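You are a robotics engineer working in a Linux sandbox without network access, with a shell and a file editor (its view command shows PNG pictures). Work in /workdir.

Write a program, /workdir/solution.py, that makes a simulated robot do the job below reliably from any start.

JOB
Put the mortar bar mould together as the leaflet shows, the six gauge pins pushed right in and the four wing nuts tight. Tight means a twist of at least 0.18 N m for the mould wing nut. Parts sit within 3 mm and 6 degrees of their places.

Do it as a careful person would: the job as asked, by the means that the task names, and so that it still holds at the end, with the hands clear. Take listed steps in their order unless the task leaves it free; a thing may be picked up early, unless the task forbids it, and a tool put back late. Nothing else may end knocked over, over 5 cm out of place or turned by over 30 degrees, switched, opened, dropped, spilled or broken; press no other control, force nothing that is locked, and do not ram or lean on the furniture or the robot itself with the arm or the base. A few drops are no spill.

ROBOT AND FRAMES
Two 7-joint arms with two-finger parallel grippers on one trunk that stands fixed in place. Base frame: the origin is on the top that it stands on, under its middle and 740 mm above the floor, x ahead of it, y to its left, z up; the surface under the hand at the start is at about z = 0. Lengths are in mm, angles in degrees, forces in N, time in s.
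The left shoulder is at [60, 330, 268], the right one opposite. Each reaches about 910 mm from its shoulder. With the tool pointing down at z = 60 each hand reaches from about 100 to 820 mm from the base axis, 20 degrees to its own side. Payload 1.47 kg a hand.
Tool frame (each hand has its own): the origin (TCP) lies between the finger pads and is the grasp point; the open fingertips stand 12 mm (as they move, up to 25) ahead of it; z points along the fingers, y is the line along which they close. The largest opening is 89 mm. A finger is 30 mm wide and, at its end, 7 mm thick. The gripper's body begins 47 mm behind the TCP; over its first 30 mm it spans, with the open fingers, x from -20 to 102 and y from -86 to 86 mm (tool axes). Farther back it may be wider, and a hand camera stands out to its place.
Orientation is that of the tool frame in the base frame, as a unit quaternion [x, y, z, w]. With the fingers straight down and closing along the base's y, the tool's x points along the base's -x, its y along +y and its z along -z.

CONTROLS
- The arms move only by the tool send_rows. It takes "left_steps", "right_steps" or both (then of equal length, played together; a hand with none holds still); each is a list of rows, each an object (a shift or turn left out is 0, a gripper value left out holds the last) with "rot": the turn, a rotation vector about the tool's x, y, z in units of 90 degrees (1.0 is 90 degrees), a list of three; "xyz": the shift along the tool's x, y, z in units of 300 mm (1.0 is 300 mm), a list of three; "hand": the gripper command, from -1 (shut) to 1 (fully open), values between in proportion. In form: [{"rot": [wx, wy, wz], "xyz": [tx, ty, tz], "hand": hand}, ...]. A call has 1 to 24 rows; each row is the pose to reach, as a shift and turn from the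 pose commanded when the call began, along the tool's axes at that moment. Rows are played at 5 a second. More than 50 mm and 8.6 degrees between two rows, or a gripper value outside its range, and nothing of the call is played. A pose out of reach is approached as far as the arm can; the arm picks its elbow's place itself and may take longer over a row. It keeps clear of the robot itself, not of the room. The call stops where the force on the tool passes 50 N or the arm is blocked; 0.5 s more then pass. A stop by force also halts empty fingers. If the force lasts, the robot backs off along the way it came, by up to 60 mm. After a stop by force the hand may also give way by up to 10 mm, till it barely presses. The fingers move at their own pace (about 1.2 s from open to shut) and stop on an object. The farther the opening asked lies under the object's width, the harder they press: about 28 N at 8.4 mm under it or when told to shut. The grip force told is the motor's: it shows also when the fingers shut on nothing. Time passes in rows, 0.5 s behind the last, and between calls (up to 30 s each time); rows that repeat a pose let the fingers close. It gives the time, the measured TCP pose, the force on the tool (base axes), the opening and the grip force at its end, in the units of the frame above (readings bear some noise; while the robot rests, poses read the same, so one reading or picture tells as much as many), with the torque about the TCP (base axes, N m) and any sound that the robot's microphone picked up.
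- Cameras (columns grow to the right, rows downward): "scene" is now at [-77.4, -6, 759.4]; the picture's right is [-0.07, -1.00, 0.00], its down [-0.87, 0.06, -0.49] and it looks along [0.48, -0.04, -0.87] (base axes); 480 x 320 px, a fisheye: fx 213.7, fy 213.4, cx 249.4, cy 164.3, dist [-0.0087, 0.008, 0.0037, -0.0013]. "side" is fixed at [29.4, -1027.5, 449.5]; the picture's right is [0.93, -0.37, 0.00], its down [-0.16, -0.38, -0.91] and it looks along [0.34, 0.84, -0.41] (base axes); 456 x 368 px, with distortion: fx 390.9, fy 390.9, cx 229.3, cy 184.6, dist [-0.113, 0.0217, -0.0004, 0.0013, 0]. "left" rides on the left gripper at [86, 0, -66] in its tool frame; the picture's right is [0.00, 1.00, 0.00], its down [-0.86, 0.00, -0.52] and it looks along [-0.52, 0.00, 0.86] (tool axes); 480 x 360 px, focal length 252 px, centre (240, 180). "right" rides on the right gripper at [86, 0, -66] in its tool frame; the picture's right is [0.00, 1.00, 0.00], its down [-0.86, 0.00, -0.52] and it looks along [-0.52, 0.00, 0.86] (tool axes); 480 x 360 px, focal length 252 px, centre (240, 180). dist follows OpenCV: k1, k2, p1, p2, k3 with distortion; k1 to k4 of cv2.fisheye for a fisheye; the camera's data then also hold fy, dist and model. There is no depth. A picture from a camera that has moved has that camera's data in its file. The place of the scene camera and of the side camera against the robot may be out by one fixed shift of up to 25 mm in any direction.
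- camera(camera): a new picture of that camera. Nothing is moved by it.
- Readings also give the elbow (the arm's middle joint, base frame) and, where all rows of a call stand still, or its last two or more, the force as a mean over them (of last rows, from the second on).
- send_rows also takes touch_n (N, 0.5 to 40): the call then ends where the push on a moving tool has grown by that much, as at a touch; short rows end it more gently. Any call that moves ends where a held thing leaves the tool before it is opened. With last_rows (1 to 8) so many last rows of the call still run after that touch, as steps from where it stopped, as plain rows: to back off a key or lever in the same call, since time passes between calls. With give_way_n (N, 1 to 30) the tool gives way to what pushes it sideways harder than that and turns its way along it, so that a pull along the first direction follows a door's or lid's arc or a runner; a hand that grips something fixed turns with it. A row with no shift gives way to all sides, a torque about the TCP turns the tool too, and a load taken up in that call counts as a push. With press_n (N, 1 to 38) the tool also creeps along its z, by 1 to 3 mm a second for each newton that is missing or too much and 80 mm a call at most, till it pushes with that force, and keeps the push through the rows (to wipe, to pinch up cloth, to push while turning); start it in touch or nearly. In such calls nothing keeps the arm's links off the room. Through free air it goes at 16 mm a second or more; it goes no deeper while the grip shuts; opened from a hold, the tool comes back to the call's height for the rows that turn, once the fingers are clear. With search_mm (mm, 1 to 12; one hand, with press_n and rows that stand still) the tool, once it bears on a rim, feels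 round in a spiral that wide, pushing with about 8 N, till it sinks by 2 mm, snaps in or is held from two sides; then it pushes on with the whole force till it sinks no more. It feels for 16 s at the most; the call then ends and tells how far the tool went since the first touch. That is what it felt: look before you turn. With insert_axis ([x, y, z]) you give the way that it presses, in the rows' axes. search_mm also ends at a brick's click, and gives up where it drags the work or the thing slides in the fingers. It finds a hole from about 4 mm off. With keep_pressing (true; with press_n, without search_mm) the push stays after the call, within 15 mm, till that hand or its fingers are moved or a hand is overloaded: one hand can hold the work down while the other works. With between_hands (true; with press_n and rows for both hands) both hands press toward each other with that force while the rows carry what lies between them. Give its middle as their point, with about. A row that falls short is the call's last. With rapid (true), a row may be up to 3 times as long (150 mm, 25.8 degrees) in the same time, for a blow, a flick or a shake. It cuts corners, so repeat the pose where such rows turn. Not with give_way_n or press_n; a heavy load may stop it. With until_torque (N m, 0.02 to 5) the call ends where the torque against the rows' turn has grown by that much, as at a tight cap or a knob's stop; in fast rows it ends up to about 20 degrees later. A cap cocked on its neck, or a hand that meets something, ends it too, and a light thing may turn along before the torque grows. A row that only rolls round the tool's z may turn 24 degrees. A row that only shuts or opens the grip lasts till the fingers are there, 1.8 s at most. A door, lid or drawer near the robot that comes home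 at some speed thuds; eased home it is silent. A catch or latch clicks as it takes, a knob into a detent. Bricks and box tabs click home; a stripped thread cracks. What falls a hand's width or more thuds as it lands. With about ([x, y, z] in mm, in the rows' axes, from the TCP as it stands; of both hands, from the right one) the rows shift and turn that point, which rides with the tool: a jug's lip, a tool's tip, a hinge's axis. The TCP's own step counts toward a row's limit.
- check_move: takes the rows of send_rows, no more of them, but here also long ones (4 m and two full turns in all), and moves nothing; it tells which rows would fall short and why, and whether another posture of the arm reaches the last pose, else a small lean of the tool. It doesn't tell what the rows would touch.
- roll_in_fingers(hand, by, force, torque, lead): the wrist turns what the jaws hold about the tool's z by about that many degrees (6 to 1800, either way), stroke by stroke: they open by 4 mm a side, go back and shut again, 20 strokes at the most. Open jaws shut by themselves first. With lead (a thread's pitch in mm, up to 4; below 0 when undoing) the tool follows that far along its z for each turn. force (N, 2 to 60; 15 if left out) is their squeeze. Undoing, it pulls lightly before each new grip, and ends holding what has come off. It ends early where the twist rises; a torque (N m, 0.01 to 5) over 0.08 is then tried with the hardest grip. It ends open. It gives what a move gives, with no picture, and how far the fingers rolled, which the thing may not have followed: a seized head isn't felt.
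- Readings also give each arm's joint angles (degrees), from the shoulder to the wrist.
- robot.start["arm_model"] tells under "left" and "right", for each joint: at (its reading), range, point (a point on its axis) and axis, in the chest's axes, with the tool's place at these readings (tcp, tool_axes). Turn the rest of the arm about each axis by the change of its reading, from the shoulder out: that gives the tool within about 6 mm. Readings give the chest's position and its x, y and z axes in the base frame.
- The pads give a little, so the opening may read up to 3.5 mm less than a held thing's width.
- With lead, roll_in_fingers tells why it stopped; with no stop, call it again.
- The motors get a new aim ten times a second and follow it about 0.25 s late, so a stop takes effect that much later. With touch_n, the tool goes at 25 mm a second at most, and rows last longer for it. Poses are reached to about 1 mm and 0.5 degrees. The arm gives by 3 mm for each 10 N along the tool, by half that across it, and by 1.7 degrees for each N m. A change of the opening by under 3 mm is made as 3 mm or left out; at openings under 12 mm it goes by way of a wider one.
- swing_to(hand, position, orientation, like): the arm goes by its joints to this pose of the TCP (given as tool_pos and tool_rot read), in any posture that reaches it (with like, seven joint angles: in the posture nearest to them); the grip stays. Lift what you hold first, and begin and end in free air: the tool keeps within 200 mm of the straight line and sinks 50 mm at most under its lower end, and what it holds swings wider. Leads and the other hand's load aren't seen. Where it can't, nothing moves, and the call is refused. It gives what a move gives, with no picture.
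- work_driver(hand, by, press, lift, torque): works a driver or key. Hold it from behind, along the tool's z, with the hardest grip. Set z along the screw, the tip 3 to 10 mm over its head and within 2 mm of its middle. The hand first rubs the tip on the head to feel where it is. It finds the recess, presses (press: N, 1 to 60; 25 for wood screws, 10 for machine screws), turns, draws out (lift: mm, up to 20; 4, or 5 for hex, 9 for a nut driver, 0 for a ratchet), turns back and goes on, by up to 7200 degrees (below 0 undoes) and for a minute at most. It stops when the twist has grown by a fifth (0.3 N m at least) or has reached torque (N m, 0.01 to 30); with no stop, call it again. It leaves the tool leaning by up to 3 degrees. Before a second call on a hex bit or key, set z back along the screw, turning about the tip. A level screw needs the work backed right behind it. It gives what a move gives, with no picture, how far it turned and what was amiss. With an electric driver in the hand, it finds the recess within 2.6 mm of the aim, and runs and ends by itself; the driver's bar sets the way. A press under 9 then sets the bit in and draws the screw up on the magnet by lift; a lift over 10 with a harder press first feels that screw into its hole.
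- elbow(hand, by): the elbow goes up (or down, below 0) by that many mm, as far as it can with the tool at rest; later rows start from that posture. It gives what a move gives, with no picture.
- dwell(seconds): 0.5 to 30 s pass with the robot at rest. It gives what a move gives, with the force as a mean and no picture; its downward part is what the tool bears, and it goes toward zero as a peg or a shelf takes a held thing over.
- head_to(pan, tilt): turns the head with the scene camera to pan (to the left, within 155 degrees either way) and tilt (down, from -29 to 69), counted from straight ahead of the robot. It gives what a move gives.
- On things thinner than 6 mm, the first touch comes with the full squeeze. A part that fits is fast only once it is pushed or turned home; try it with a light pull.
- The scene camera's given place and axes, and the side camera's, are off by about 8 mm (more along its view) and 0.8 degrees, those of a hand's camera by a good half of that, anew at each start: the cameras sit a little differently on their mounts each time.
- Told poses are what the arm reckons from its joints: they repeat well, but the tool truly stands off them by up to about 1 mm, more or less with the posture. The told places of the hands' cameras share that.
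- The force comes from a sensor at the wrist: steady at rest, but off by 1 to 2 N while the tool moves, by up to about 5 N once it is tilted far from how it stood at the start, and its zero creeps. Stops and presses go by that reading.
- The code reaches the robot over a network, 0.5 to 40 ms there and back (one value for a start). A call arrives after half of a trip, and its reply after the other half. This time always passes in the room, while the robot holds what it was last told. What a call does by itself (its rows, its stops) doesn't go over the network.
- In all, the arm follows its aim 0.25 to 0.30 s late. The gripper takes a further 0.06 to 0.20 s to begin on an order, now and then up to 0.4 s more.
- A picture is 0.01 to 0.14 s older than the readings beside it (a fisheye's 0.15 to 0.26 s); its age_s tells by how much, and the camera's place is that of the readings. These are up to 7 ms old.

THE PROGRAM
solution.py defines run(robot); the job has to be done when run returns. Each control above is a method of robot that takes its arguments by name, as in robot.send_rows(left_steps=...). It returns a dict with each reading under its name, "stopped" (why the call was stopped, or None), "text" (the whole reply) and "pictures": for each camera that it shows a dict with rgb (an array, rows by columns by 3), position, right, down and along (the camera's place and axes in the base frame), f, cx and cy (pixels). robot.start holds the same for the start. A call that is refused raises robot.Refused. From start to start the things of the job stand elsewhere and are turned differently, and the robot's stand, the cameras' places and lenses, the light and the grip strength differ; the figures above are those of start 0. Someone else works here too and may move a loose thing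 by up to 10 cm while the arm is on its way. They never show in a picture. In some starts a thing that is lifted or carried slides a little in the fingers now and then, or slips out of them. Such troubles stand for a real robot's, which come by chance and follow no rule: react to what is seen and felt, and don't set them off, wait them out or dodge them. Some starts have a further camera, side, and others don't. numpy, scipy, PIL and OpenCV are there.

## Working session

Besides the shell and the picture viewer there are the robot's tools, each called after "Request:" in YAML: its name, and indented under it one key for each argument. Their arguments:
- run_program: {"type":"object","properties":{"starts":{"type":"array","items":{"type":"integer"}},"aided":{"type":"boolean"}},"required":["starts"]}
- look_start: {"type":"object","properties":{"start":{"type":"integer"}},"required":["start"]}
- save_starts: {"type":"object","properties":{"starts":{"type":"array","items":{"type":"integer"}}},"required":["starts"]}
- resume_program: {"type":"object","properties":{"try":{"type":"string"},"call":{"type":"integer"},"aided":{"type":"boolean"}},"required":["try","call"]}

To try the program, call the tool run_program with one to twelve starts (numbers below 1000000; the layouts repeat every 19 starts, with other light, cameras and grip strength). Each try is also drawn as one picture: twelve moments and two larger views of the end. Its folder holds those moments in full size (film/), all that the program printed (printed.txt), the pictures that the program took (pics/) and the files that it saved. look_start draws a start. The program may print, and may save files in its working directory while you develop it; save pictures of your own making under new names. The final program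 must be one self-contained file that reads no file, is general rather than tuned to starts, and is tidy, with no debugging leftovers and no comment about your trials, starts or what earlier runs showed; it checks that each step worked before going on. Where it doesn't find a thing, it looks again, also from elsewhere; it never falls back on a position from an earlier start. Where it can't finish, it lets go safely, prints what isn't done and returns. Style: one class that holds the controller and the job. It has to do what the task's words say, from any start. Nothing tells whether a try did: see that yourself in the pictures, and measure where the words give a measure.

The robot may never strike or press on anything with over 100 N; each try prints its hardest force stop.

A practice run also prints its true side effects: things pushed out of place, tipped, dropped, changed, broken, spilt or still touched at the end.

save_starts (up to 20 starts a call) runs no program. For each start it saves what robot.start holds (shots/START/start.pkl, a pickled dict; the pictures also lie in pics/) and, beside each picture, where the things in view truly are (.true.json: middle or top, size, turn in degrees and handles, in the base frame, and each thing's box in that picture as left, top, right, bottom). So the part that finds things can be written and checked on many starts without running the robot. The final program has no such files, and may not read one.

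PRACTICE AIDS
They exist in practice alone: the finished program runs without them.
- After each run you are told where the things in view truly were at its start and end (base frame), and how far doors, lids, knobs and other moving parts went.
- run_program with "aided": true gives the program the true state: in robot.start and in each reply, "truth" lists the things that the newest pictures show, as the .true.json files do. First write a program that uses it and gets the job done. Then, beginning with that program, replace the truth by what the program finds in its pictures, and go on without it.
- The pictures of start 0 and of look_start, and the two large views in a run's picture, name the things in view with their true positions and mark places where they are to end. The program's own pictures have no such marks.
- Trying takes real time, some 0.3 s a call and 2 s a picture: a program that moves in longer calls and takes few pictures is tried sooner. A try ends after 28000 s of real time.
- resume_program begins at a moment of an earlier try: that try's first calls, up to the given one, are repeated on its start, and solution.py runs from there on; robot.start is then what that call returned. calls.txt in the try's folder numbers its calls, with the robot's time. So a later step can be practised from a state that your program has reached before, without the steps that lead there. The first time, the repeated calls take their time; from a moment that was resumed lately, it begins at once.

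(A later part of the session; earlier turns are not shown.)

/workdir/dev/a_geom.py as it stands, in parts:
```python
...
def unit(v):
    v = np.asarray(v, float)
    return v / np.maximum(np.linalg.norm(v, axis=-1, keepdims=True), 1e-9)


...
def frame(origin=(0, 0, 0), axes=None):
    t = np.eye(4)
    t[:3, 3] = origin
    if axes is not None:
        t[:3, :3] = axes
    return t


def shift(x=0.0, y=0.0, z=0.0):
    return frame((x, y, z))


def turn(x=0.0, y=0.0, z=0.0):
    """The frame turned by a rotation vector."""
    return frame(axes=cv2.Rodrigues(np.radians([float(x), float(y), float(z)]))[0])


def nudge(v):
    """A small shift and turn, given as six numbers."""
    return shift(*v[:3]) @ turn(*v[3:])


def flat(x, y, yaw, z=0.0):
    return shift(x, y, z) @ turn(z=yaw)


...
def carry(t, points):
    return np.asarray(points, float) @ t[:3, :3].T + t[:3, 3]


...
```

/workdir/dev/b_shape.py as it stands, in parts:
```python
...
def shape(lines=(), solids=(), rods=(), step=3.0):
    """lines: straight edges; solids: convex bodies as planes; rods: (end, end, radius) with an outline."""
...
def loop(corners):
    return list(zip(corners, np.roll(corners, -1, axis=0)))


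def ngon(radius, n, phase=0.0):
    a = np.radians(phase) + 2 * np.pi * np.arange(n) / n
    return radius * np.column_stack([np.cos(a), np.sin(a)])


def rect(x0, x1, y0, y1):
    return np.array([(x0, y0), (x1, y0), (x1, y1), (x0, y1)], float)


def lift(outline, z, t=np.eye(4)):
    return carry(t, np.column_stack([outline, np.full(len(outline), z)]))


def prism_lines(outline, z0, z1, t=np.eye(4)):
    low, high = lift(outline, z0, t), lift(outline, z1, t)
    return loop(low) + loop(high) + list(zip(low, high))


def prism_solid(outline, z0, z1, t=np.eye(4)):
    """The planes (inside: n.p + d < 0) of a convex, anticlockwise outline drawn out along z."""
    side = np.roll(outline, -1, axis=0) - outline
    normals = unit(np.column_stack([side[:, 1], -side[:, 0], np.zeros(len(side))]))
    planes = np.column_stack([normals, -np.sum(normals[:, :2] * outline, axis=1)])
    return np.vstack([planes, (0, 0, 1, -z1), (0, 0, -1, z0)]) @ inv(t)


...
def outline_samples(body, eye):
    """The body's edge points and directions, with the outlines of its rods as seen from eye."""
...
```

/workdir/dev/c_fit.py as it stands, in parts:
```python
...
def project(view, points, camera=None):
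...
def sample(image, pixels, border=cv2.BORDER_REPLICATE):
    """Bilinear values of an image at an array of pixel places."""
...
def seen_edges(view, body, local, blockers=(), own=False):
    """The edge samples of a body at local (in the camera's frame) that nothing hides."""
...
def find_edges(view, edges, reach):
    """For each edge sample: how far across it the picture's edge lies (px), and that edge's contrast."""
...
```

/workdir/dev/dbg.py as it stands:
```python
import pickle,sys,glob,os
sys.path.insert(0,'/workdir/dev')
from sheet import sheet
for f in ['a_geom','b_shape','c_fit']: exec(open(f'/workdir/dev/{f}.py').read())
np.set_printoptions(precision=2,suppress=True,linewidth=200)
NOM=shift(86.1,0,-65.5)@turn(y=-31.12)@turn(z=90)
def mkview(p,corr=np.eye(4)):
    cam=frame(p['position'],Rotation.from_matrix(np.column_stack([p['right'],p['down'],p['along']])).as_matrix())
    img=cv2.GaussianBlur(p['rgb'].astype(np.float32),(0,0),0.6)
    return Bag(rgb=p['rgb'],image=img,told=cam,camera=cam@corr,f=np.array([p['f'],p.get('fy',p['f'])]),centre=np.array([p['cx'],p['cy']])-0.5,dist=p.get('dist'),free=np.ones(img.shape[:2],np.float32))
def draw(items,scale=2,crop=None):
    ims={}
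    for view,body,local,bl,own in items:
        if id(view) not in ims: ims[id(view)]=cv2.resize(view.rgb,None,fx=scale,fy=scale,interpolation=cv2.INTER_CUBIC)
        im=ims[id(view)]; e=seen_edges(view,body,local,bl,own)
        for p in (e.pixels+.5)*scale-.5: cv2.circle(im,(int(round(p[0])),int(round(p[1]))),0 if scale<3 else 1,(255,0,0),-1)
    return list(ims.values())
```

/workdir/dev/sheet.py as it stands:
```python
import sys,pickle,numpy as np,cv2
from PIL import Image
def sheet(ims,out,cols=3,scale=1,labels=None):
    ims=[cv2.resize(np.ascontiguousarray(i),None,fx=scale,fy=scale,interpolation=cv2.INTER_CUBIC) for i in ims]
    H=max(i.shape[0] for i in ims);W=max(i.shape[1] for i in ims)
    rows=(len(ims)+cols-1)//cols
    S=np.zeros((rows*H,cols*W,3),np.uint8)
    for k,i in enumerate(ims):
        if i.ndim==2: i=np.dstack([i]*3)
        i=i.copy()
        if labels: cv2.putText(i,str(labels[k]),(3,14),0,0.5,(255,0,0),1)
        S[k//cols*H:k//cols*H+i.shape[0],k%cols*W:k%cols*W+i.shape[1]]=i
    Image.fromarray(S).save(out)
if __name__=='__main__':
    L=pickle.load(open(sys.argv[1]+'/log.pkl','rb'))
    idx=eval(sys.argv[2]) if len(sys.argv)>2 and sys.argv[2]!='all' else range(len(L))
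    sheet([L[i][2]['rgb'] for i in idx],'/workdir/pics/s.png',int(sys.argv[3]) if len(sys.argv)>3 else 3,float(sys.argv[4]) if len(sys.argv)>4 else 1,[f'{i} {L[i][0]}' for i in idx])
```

View /workdir/pics/s.png

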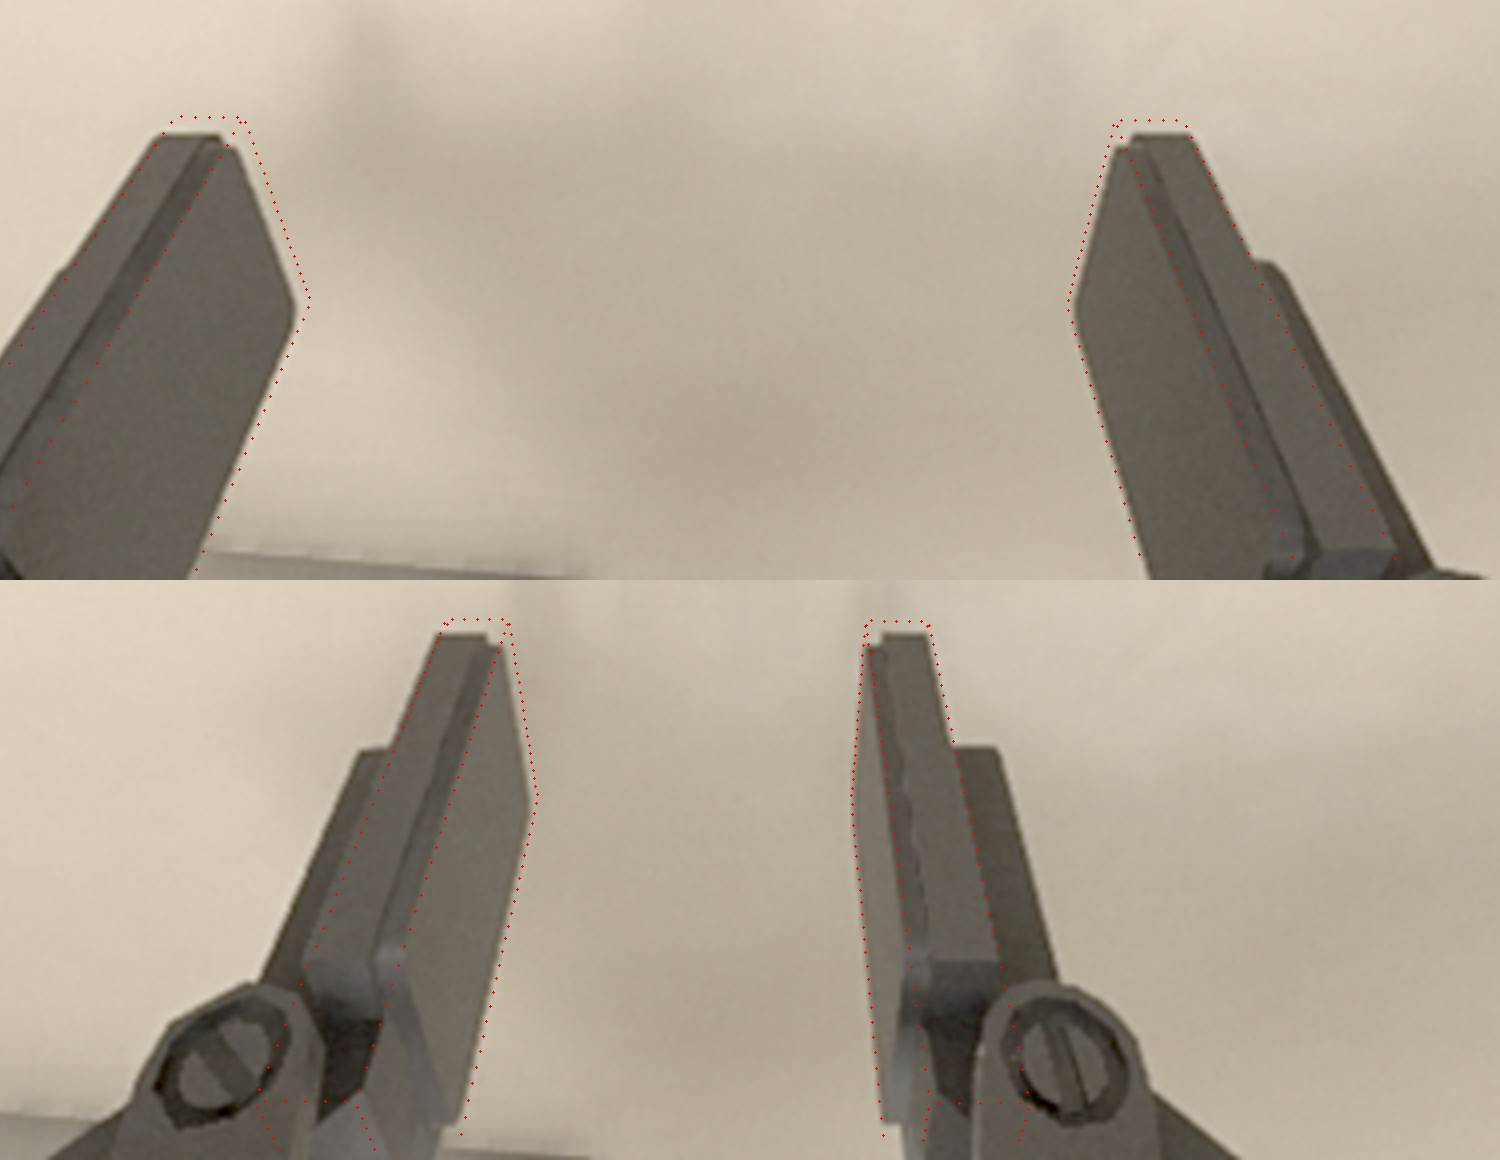

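```bash
cd /workdir/dev; cat > m3.py <<'E'
from dbg import *
from scipy.optimize import least_squares
def gfit(build,spread,reaches=(5,3,2,1.5,1.5),x=None):
    "fit with shape parameters: build(x)->items with fixed sample counts"
    spread=np.array(spread,float); x=np.zeros(len(spread)) if x is None else np.array(x,float)
    for reach in reaches:
        items=build(x); mv=[build(x+.02*e) for e in np.eye(len(x))]; J=[];M=[];W=[]
        for i,(v,b,l,bl,own) in enumerate(items):
            e=seen_edges(v,b,l,bl,own); f,c=find_edges(v,e,reach)
            P=outline_samples(b,inv(l)[:3,3])[0]
            idx=np.array([np.argmin(((P-p)**2).sum(1)) for p in e.points],int)
            cols=[]
            for m in mv:
                Q=outline_samples(m[i][1],inv(m[i][2])[:3,3])[0]
                cols.append(np.sum((project(v,carry(m[i][2],Q[idx]),np.eye(4))-e.pixels)*e.across,1)/.02 if len(Q)==len(P) else np.zeros(len(idx)))
            J.append(np.array(cols).T);M.append(f);W.append(np.clip((c-1.5)/6,0,1))
        J=np.vstack(J);M=np.concatenate(M);W=np.concatenate(W);st=np.zeros(len(x))
        for sc in(1,.6,.4,.3):
            w=W/(1+((M-J@st)/(sc*reach))**2)**2;N=J.T@(J*w[:,None])+np.diag(1/spread**2);st=np.linalg.solve(N,J.T@(w*M)-x/spread**2)
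        x=x+st
    r=M-J@st; print('x',x,'\nsd',np.sqrt(np.diag(np.linalg.inv(N)))*.3,'mad',np.median(np.abs(r)),'inl',np.mean(np.abs(r)<.9))
    return x
def tipz(w): return 24.8-55+np.sqrt(55**2-((w-18)/2)**2)
def fing(w,q):
    t=tipz(w); L=[]
    for s in(1,-1):
        y=s*(w/2+q[0]); yo=s*(w/2+7+q[1])
        L+=[((-11,y,t-1+q[2]),(11,y,t-1+q[2])),((-15+q[3],y,t-36),(-15+q[3],y,t-6)),((15+q[4],yo,t-19),(15+q[4],yo,t-4)),((15+q[4],s*(w/2+3.2),t-2+q[5]),(15+q[4],s*(w/2+6.2),t-2+q[5]))]
    return shape(L,step=1.)
if __name__=='__main__':
    L=pickle.load(open('/workdir/runs/003_start0/log.pkl','rb'))
    V=[mkview(l[2]) for l in L if l[0]=='cal']; F=[(mkview(l[2]),l[3]['left_width']) for l in L[:5]]
    for v in V: v.free=1-cv2.dilate((cv2.GaussianBlur(v.image,(0,0),2).max(2)<45).astype(np.float32),np.ones((7,7)))*(np.arange(360)[:,None]>230).astype(np.float32)
    def build(x):
        o=rect(-102-x[10],102+x[10],-108-x[11],108+x[11]); B=shape(prism_lines(o,x[12],10),[prism_solid(o,x[12],10)],step=4.1)
        C=nudge(x[:6]+[7.74,-6.08,0.66,-0.18,0.16,-0.27])
        return [(v,B,inv(v.told@C)@flat(312.5+x[6],-80.5+x[7],82.4+x[8],x[9]),[],False) for v in V]+[(v,fing(w,x[13:]),inv(NOM@C),[],True) for v,w in F]
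    x=gfit(build,[10,10,10,2,2,2,5,5,2,3,2,2,2,.01]+[3]*5)
    it=build(x)[9:]
    sheet([i[650:,100:1300] for i in draw(it,3)][:4],'/workdir/pics/s.png',1)
    # fingers only
    for sub in ([0],[2],[0,2,4]):
        r=fit(lambda y:[(F[i][0],fing(F[i][1],x[13:]),inv(NOM@nudge(y+[7,-5,1,0,0,0])),[],True) for i in sub],np.array([5,5,5,.5,.5,.5])*4); print(sub,r.x+[7,-5,1,0,0,0],r.doubt*.25,r.score)
E
python3 m3.py
```

```text
x [ 0.78  0.27  1.2   0.02 -0.16  0.25 -0.04 -0.11 -0.33  1.2  -0.57 -0.46  0.76  0.   -0.12  0.41 -0.12  0.1   0.5 ] 
sd [0.03 0.08 0.15 0.01 0.01 0.02 0.01 0.01 0.02 0.08 0.06 0.06 0.1  0.   0.03 0.14 0.09 0.1  0.15] mad 0.14162700231471573 inl 0.9787460148777896
[0] [ 8.17 -5.75  1.87 -0.16  0.17 -0.  ] [0.26 0.28 0.14 0.16 0.11 0.05] 0.9825908859561125
[2] [ 8.44 -5.58  1.76 -0.03  0.05  0.  ] [0.17 0.46 0.19 0.25 0.08 0.04] 0.9864529938310719
[0, 2, 4] [ 8.48 -5.47  1.76  0.01  0.05  0.04] [0.09 0.2  0.09 0.11 0.04 0.02] 0.9460788251912373
```

```bash
cd /workdir/dev; cat > m4.py <<'E'
from m3 import *
C=nudge([8.5,-5.8,1.86,-0.16,0.0,-0.02])
L=pickle.load(open('/workdir/runs/002_start0/log.pkl','rb'))
def vw(l):
    v=mkview(l[2],C); v.free=1-cv2.dilate((cv2.GaussianBlur(v.image,(0,0),2).max(2)<45).astype(np.float32),np.ones((7,7)))*(np.arange(360)[:,None]>245).astype(np.float32)*(np.abs(np.arange(480)-220)>80); v.free=v.free.astype(np.float32); return v
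V=[vw(l) for l in L[7:11]]
def plate(q):
    t,l,h=6+q[0],100+q[1],40+q[2]; gw=5.5+q[3]; gd=3+q[4]; g=[-75-q[5],-25-q[6],25+q[6],75+q[5]]
    o=[(-t,-l),(t,-l)]
    for y in g: o+=[(t,y-gw),(t-gd,y-gw),(t-gd,y+gw),(t,y+gw)]
    o+=[(t,l),(-t,l)]; o=np.array(o)
    lines=prism_lines(o,0,h); ends=[-l]+[y+s*gw for y in g for s in(-1,1)]+[l]
    sol=[prism_solid(rect(-t,t-gd,-l,l),0,h)]+[prism_solid(rect(-t,t,a,b),0,h) for a,b in zip(ends[::2],ends[1::2])]
    for s in(1,-1): lines+=loop(lift(ngon(3.5+q[7],16)+(0,s*(92+q[8])),h))
    for y in(-50,0,50):
        for s in (1,-1): lines+=loop(lift(ngon(3.2+q[9],16),s*t,shift(0,y,20+q[10])@turn(y=90)))
    return shape(lines,sol,step=2.93)
def build(x):
    B=plate(x[:11]); return [(v,B,inv(v.camera)@flat(260+x[11+4*i],227+x[12+4*i],-12+x[13+4*i],1+x[14+4*i]),[],False) for i,v in enumerate(V)]
x=gfit(build,[.5,.01,1,2,2,2,2,2,3,2,2]+[2,2,1,2]*4,(5,4,3,2,1.5,1.5))
ims=draw(build(x),3)
sheet([ims[0][450:680,100:1300],ims[1][620:880,80:1300],ims[3][620:880,80:1300]],'/workdir/pics/s.png',1)
# studs: triangulate tips from bright caps
L3=[l for l in pickle.load(open('/workdir/runs/003_start0/log.pkl','rb')) if l[0]=='cal']
V=[vw(l) for l in L3]
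def build(x):
    B=shape([],[],[((a*(86+x[0]),b*(92+x[1]),14),(a*(86+x[0]),b*(92+x[1]),61),3+x[2]) for a in(1,-1) for b in(1,-1)])
    return [(v,B,inv(v.camera)@flat(312.46+x[3],-80.6+x[4],82.06+x[5],1.2),[],False) for v in V]
x=gfit(build,[3,3,1,1,1,.5],(4,3,2,1.5))
E
python3 m4.py
```

```text
x [-0.03 -0.   -0.23 -0.12 -0.07  0.16  0.08 -0.33 -0.73 -0.14 -0.   -0.38  0.39 -0.18 -1.84  0.05  0.2  -0.19 -1.91 -1.77  0.88 -0.15 -2.26 -1.68  0.7  -0.12 -1.94] 
sd [0.01 0.   0.03 0.02 0.04 0.03 0.02 0.03 0.06 0.02 0.04 0.04 0.03 0.01 0.06 0.04 0.03 0.02 0.05 0.04 0.03 0.02 0.09 0.04 0.02 0.02 0.05] mad 0.13291452341432508 inl 0.975130890052356
x [-0.25 -1.26 -0.2  -0.09 -0.19  0.07] 
sd [0.02 0.02 0.01 0.02 0.02 0.01] mad 0.31655839456157914 inl 0.9033771106941839
```

View /workdir/pics/s.png

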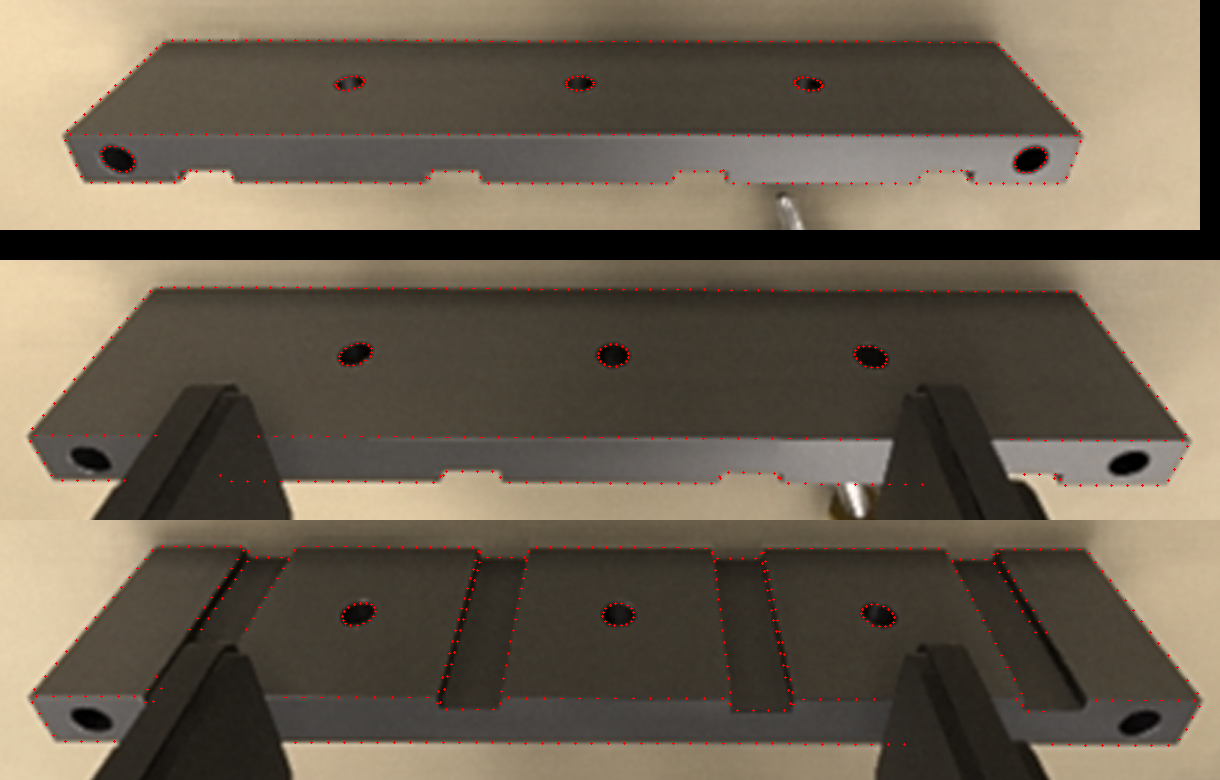

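```bash
cd /workdir/dev; cat > m5.py <<'E'
from dbg import *
ims=[]
def top(v,z=0,step=4):
    X,Y=np.meshgrid(np.arange(1100,-500,-step),np.arange(900,-900,-step),indexing='ij')
    P=np.dstack([X,Y,np.full(X.shape,z)]).astype(float)
    im=sample(v.rgb,project(v,P),cv2.BORDER_CONSTANT).copy()
    im[(X%200==0)&(Y%20==0)]=(255,0,0); im[(Y%200==0)&(X%20==0)]=(255,0,0); im[(abs(X)<8)&(abs(Y)<8)]=(0,0,255)
    return im
for s in (0,1,5,6,10,11,12,15,16):
    st=pickle.load(open(f'/workdir/shots/{s}/start.pkl','rb')); ims.append(top(mkview(st['pictures']['scene'])))
    print(s,st['pictures']['scene']['position'],st['head pan, tilt'])
sheet(ims,'/workdir/pics/s.png',3,1,(0,1,5,6,10,11,12,15,16))
E
python3 m5.py
```

```text
0 [-77.4  -6.  759.4] [-4.2, 61.0]
1 [-51.8  15.8 790.6] [8.3, 42.6]
5 [-88.7  55.7 766.6] [38.0, 56.2]
6 [-109.1   46.2  749.1] [42.3, 68.8]
10 [-65.7  12.  771.4] [7.3, 53.3]
11 [-70.  -38.4 774.6] [-23.1, 51.4]
12 [-102.8   67.1  764.3] [49.5, 57.7]
15 [-78.8  -1.1 758.1] [-0.8, 61.9]
16 [-85.1 -55.6 769.4] [-36.6, 54.5]
```

View /workdir/pics/s.png

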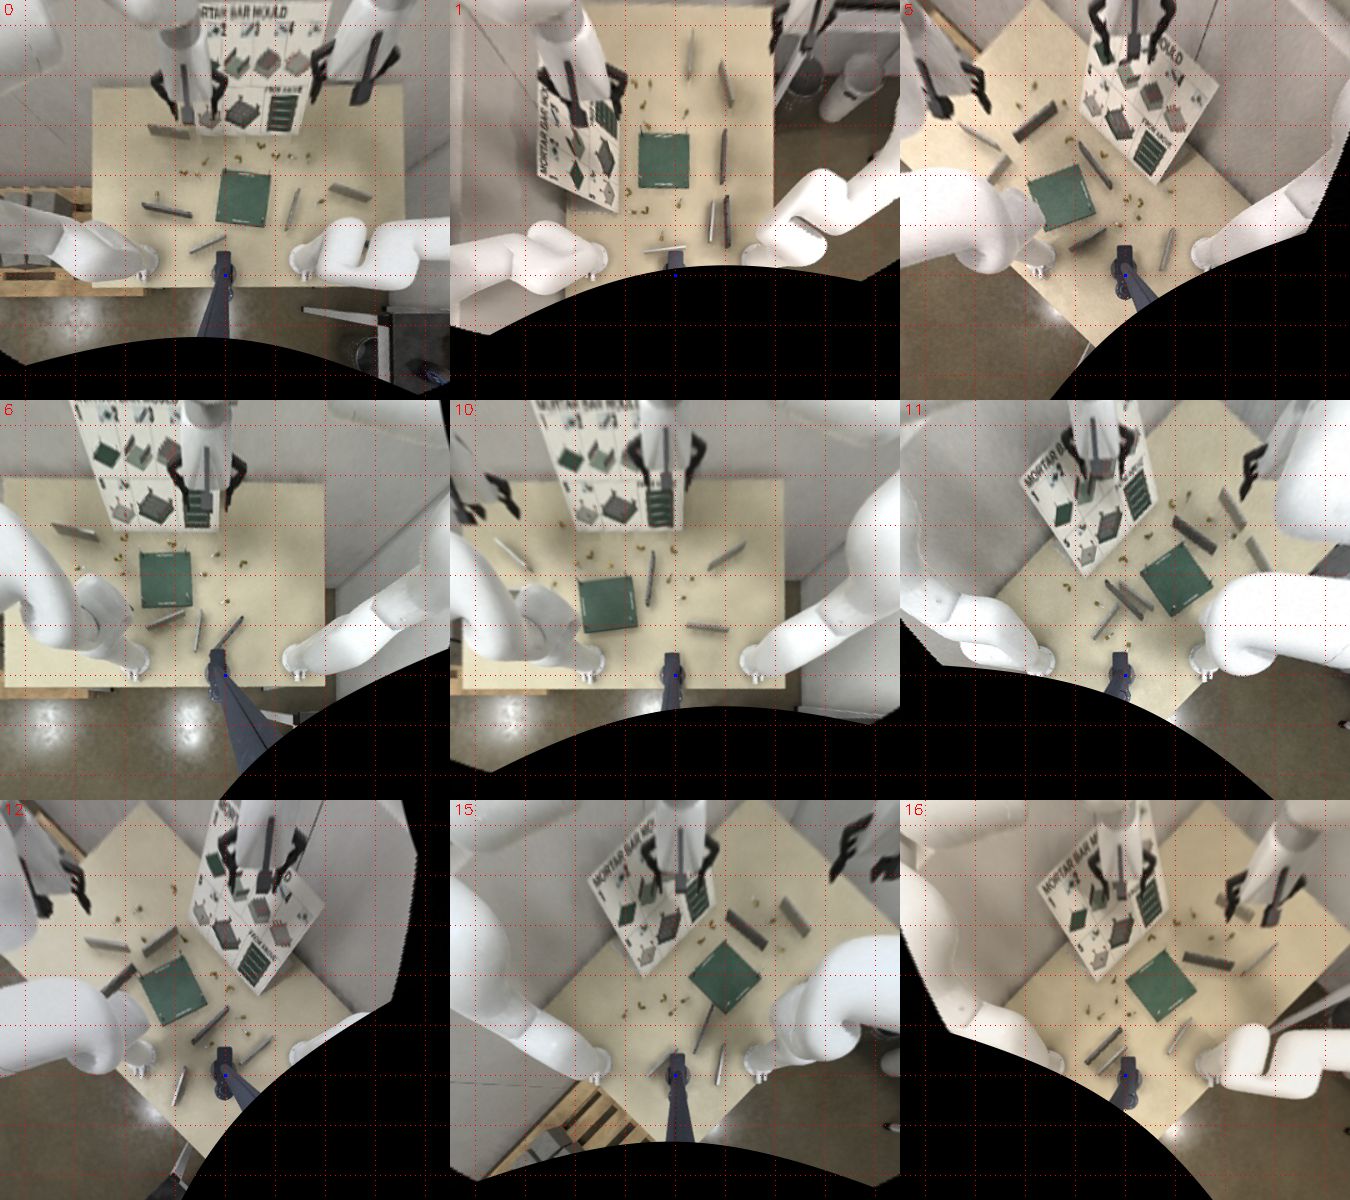

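```bash
cd /workdir/dev; cat > m6.py <<'E'
from dbg import *
ims=[]
for s in (1,3,5,6,9,10,12,15,16):
    st=pickle.load(open(f'/workdir/shots/{s}/start.pkl','rb')); p=st['pictures']['side']; ims.append(p['rgb']); print(s,p['position'])
sheet(ims,'/workdir/pics/s.png',3,1,(1,3,5,6,9,10,12,15,16))
E
python3 m6.py
```

```text
1 [1274.7 -401.2  533.5]
3 [ 292.4 -926.8  362.3]
5 [ 537.2 1043.1  467.1]
6 [ 134.3 1164.1  314.1]
9 [1338.3  244.1  371.8]
10 [-246.8 1278.4  659.4]
12 [ 459.4 1394.3  505.6]
15 [  473.2 -1057.9   321. ]
16 [  423.9 -1031.2   375. ]
```

View /workdir/pics/s.png

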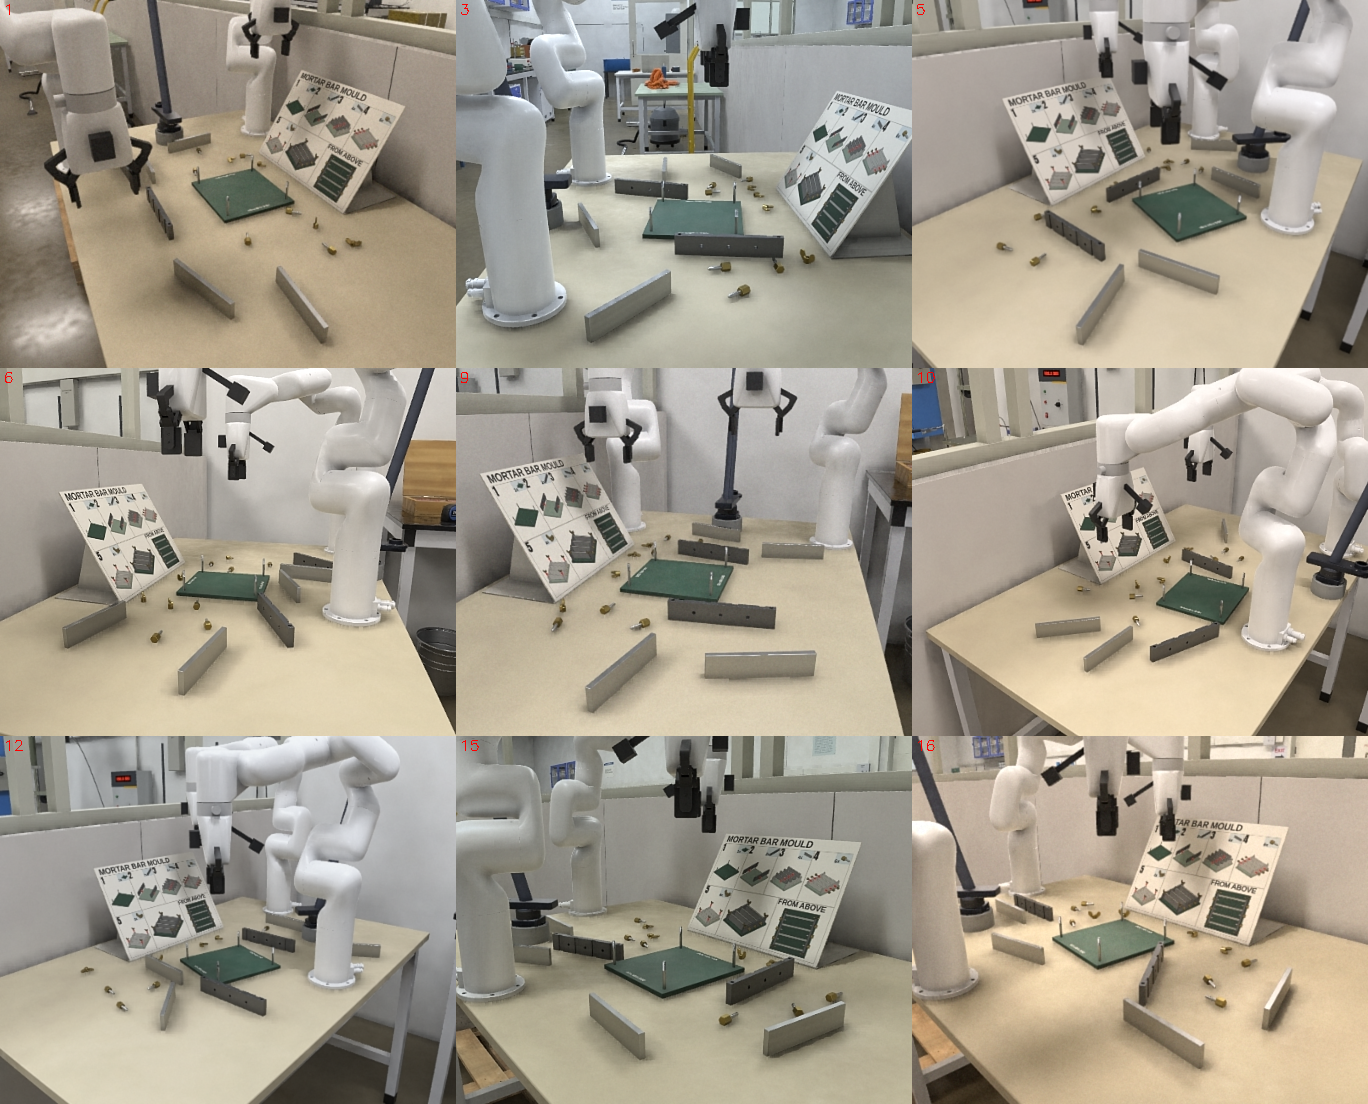

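```bash
cd /workdir/dev; cat > m7.py <<'E'
from dbg import *
def sideproj(p,P):
    R=np.array([p['right'],p['down'],p['along']]); q=(P.reshape(-1,3)-p['position'])@R.T
    K=np.array([[p['f'],0,p['cx']-.5],[0,p['fy'],p['cy']-.5],[0,0,1]])
    return cv2.projectPoints(q,np.zeros(3),np.zeros(3),K,np.array(p['dist']))[0].reshape(P.shape[:-1]+(2,))
def plane(p,T,a,b,ax=(0,2),g=50):
    A,B=np.meshgrid(np.arange(*a),np.arange(*b)); P=np.zeros(A.shape+(3,)); P[...,ax[0]]=A;P[...,ax[1]]=B
    im=sample(p['rgb'],sideproj(p,carry(T,P)),cv2.BORDER_CONSTANT).copy()
    im[((A%g==0)&(B%5==0))|((B%g==0)&(A%5==0))]=(255,0,0); im[(A==0)|(B==0)]=(0,0,255); return im
ims=[]
S=lambda s:pickle.load(open(f'/workdir/shots/{s}/start.pkl','rb'))
T=lambda st,h:frame(st[h+'_tool_pos'],Rotation.from_quat(st[h+'_tool_rot']).as_matrix())
ims.append(plane(S(16)['pictures']['side'],np.eye(4),(-200,200),(400,-50,-1)))
ims.append(plane(S(15)['pictures']['side'],np.eye(4),(-200,200),(400,-50,-1)))
ims.append(plane(S(9)['pictures']['side'],np.eye(4),(-200,200),(400,-50,-1),(1,2)))
ims.append(plane(S(12)['pictures']['side'],T(S(12),'left'),(-200,200),(-400,50)))
ims.append(plane(S(10)['pictures']['side'],T(S(10),'left'),(-200,200),(-400,50)))
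ims.append(plane(S(1)['pictures']['side'],T(S(1),'right'),(-200,200),(-400,50),(1,2)))
sheet(ims,'/workdir/pics/s.png',3,1)
E
python3 m7.py
```

```text
(no output)
```

View /workdir/pics/s.png

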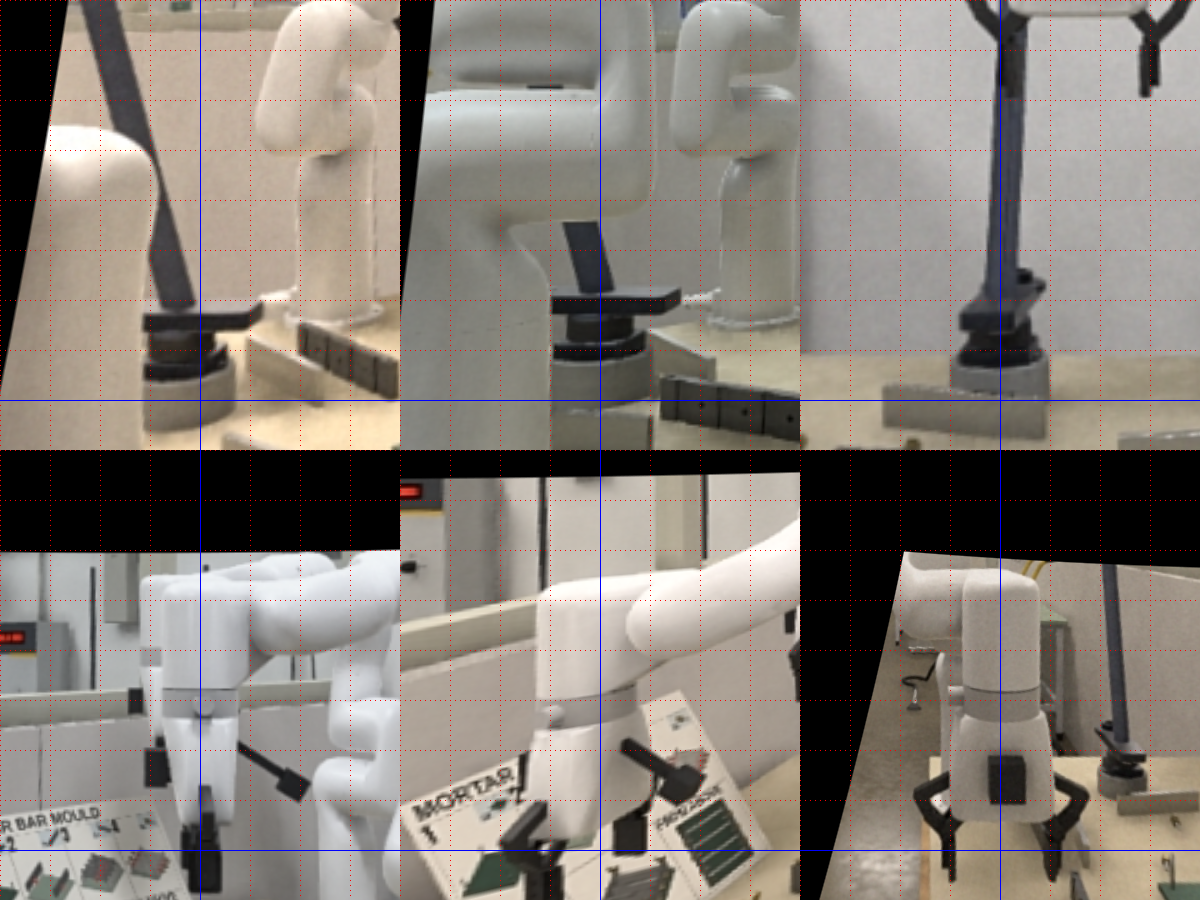

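```bash
cd /workdir/dev; cat > m8.py <<'E'
from m3 import *
C=nudge([8.5,-5.8,1.86,-0.16,0.0,-0.02])
L=pickle.load(open('/workdir/runs/002_start0/log.pkl','rb'))
V=[mkview(l[2],C) for l in L]
def board(x): return flat(x[0],x[1],x[2],x[3])@turn(y=-x[4])   # x up the board, y along its foot
def res(x):
    T=board(x); P=carry(T,[(0,-x[6],0),(0,x[6],0),(x[5],-x[6],0),(x[5],x[6],0)])
    return np.r_[(project(V[2],P)-[(66.5,54),(348.5,54),(80,248),(340,249)]).ravel(),(project(V[1],P)-[(77.5,87.5),(341,87.5),(88,268),(333,269)]).ravel(),x[6]-210]
r=least_squares(res,[565,-85,0,0,58,300,210]); print(r.x,np.abs(r.fun).max())
T=board(r.x); A,B=np.meshgrid(np.arange(r.x[5],0,-1.),np.arange(210,-210,-1.),indexing='ij')
im=sample(V[2].rgb,project(V[2],carry(T,np.dstack([A,B,0*A])))); np.save('leaf.npy',im)
def plane(v,T,a,b,s=12):
    A,B=np.meshgrid(np.arange(a[0]*s,a[1]*s),np.arange(b[1]*s,b[0]*s,-1)); P=np.dstack([A/s,0*A,B/s])
    im=sample(v.rgb,project(v,carry(T,P))).copy(); g=5*s
    im[((A%g==0)&(B%4==0))|((B%g==0)&(A%4==0))]=(255,0,0); im[(A==0)|(B==0)]=(0,0,255); return im
ims=[im]
ims.append(plane(V[11],flat(532,-156,75,6)@turn(x=90)@shift(0,1.5,-10.5),(-22,22),(-5,25)))
ims.append(plane(V[11],flat(478,-64,-139,6)@turn(x=90)@shift(0,1.5,-10.5),(-22,22),(-5,25)))
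ims.append(plane(V[5],flat(421,162,-93,0)@shift(0,-1.5,0),(-22,22),(-5,25)))
ims.append(plane(V[10],flat(326,273,-171,7)@turn(x=90),(-24,24),(-12,12),11))
ims.append(plane(V[6],flat(408,101,-147,7)@turn(x=90),(-24,24),(-12,12),11))
sheet(ims,'/workdir/pics/s.png',3)
E
python3 m8.py
```

```text
[578.44 -98.1   -0.11   3.42  60.32 300.5  210.01] 0.6850782165959686
```

View /workdir/pics/s.png

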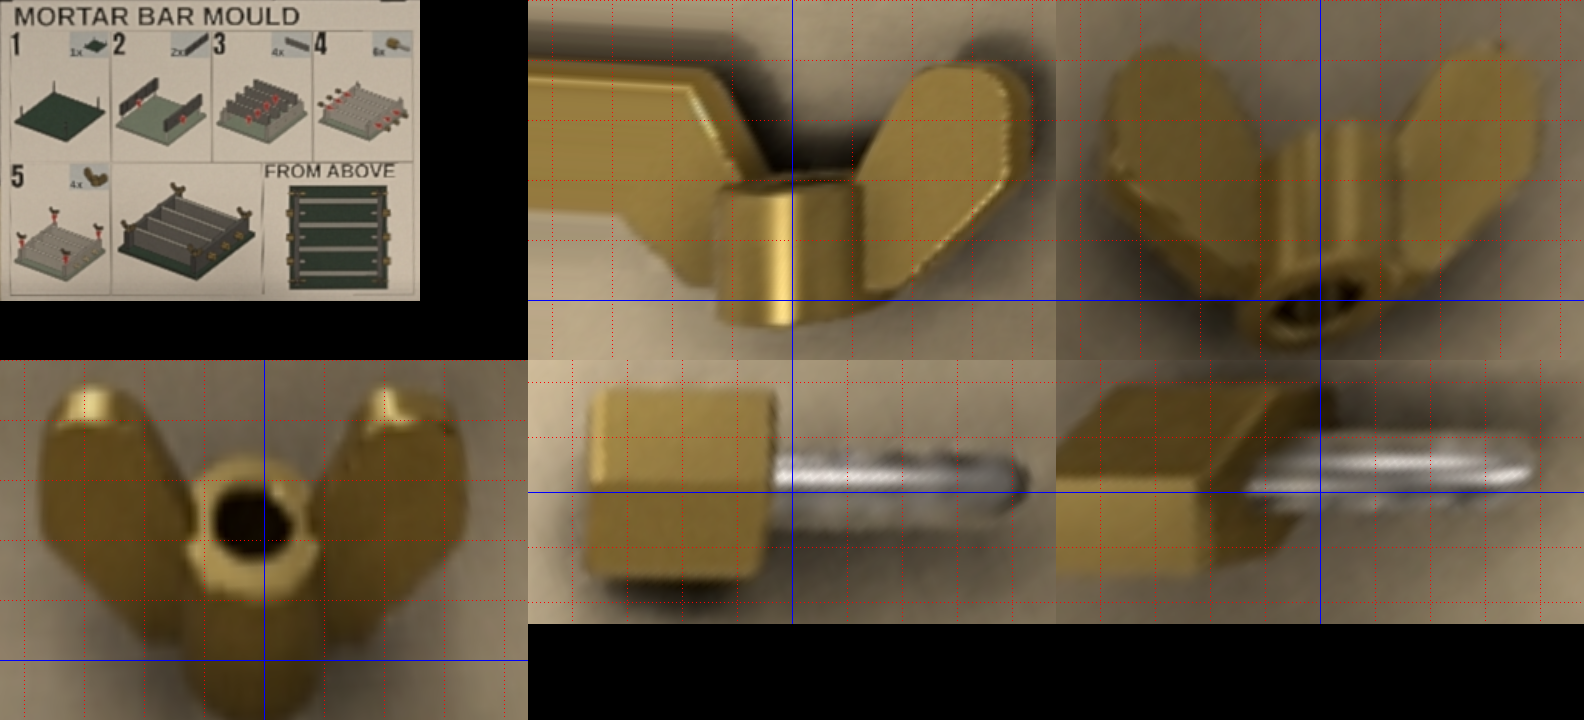

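```bash
cd /workdir/dev; cat > d_arm.py <<'E'
# ---------------------------------------------------------------- the arm: kinematics and bulk

def arm_from(model, chest):
    axes, points = carry(frame(axes=chest[:3, :3]), model['axis']), carry(chest, model['point'])
    cross = np.array([np.cross(np.eye(3), a) for a in unit(axes)])
    tool = chest @ frame(model['tcp'], Rotation.from_matrix(np.array(model['tool_axes']).T).as_matrix())
    arm = Bag(at=np.array(model['at'], float), limits=np.array(model['range'], float), axes=unit(axes),
              points=points, cross=cross, tool=tool)
    # Spheres (link, middle, radius), laid out on the arm as it stands with all joints at 0.
    zero = link_frames(arm, np.zeros((1, 7)))[0]
    at_zero = np.array([carry(zero[i], points[i]) for i in range(7)])
    shoulder, elbow, wrist = at_zero[1], at_zero[3], at_zero[5]
    side = np.array([0.0, 1.0, 0.0])
    spheres = [(0, shoulder, 55), (1, shoulder + 62 * side, 52), (1, shoulder + 55 * side + 85 * UP, 52),
               (1, shoulder + 160 * UP, 52), (2, shoulder + 230 * UP, 50), (2, elbow, 55),
               (3, elbow + 58 * side, 48), (3, blend_points(elbow, wrist, 0.25) + 50 * side, 52),
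               (3, blend_points(elbow, wrist, 0.45), 55), (4, blend_points(elbow, wrist, 0.68), 50),
               (4, blend_points(elbow, wrist, 0.85) + 35 * side, 45), (4, wrist + 45 * side, 42), (5, wrist, 42)]
    arm.link = np.array([s[0] for s in spheres])
    arm.middles = np.array([carry(inv(zero[s[0]]), s[1]) for s in spheres])
    arm.radii = np.array([s[2] for s in spheres], float)
    return arm


def blend_points(a, b, share):
    return a + share * (b - a)


def link_frames(arm, joints):
    """How each link has moved from the model's posture, for many postures at once."""
    angle = np.radians(joints - arm.at)[..., None, None]
    spin = np.eye(3) + np.sin(angle) * arm.cross + (1 - np.cos(angle)) * (arm.cross @ arm.cross)
    links = np.zeros(joints.shape + (4, 4))
    links[..., :3, :3] = spin
    links[..., :3, 3] = arm.points - (spin @ arm.points[..., None])[..., 0]
    links[..., 3, 3] = 1
    for i in range(1, 7):
        links[:, i] = links[:, i - 1] @ links[:, i]
    return links


def tool_frames(arm, joints):
    return link_frames(arm, joints)[:, 6] @ arm.tool


def link_spheres(arm, joints):
    links = link_frames(arm, joints)[:, arm.link]
    return (links[..., :3, :3] @ arm.middles[..., None])[..., 0] + links[..., :3, 3]

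E
sed -i "s/'c_fit'\]/'c_fit','d_arm']/" dbg.py
cat >> dbg.py <<'E'
def sideproj(p,P):
    R=np.array([p['right'],p['down'],p['along']]); q=(P.reshape(-1,3)-p['position'])@R.T
    K=np.array([[p['f'],0,p['cx']-.5],[0,p['fy'],p['cy']-.5],[0,0,1]])
    return cv2.projectPoints(q,np.zeros(3),np.zeros(3),K,np.array(p['dist']))[0].reshape(P.shape[:-1]+(2,))
S=lambda s:pickle.load(open(f'/workdir/shots/{s}/start.pkl','rb'))
E
cat > m9.py <<'E'
from dbg import *
ims=[]
for s,c in ((0,'scene'),(1,'scene'),(10,'side'),(12,'side'),(15,'scene'),(9,'scene')):
    st=S(s); p=st['pictures'][c]; im=cv2.resize(p['rgb'],None,fx=1.5,fy=1.5)
    for h in('left','right'):
        arm=arm_from(st['arm_model'][h],frame(st['chest position'],np.array(st['chest axes']).T))
        if s==0: print(tool_frames(arm,np.zeros((1,7)))[0],link_spheres(arm,np.zeros((1,7)))[0][[0,5,12]])
        P=link_spheres(arm,arm.at[None])[0]
        px=sideproj(p,P) if c=='side' else project(mkview(p),P)
        for q,r,pp in zip(px,arm.radii,P): cv2.circle(im,tuple(int(a*1.5) for a in q),int(1.5*r*p['f']/np.linalg.norm(pp-p['position'])),(255,0,0),1)
    ims.append(im[:440])
sheet(ims,'/workdir/pics/s.png',2)
L=pickle.load(open('/workdir/runs/003_start0/log.pkl','rb')); st=S(0); arm=arm_from(st['arm_model']['left'],frame(st['chest position'],np.array(st['chest axes']).T))
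print([ (tool_frames(arm,np.array([l[3]['left_joint angles']]))[0][:3,3]-l[3]['left_tool_pos']).round(1) for l in L[5:12]])
E
python3 m9.py
```

```text
[[  -1.     -0.      0.    -40.84]
 [   0.     -1.     -0.    329.92]
 [   0.     -0.      1.   1150.38]
 [   0.      0.      0.      1.  ]] [[ 60.03 329.88 268.  ]
 [112.54 329.84 561.05]
 [ 35.12 329.9  903.59]]
[[  -1.     -0.     -0.    -41.41]
 [   0.     -1.     -0.   -329.99]
 [  -0.     -0.      1.   1150.21]
 [   0.      0.      0.      1.  ]] [[  59.77 -330.12  268.  ]
 [ 112.28 -330.15  560.99]
 [  34.72 -330.08  903.42]]
[array([-0.5, -0.3, -0.3]), array([-0.2,  0. , -0.5]), array([-0.4, -0.1, -0.1]), array([-0.7, -0.9,  0.5]), array([-0.4,  0.1, -0.8]), array([-0. ,  0.1,  0.3]), array([-0. ,  0.3, -0.1])]
```

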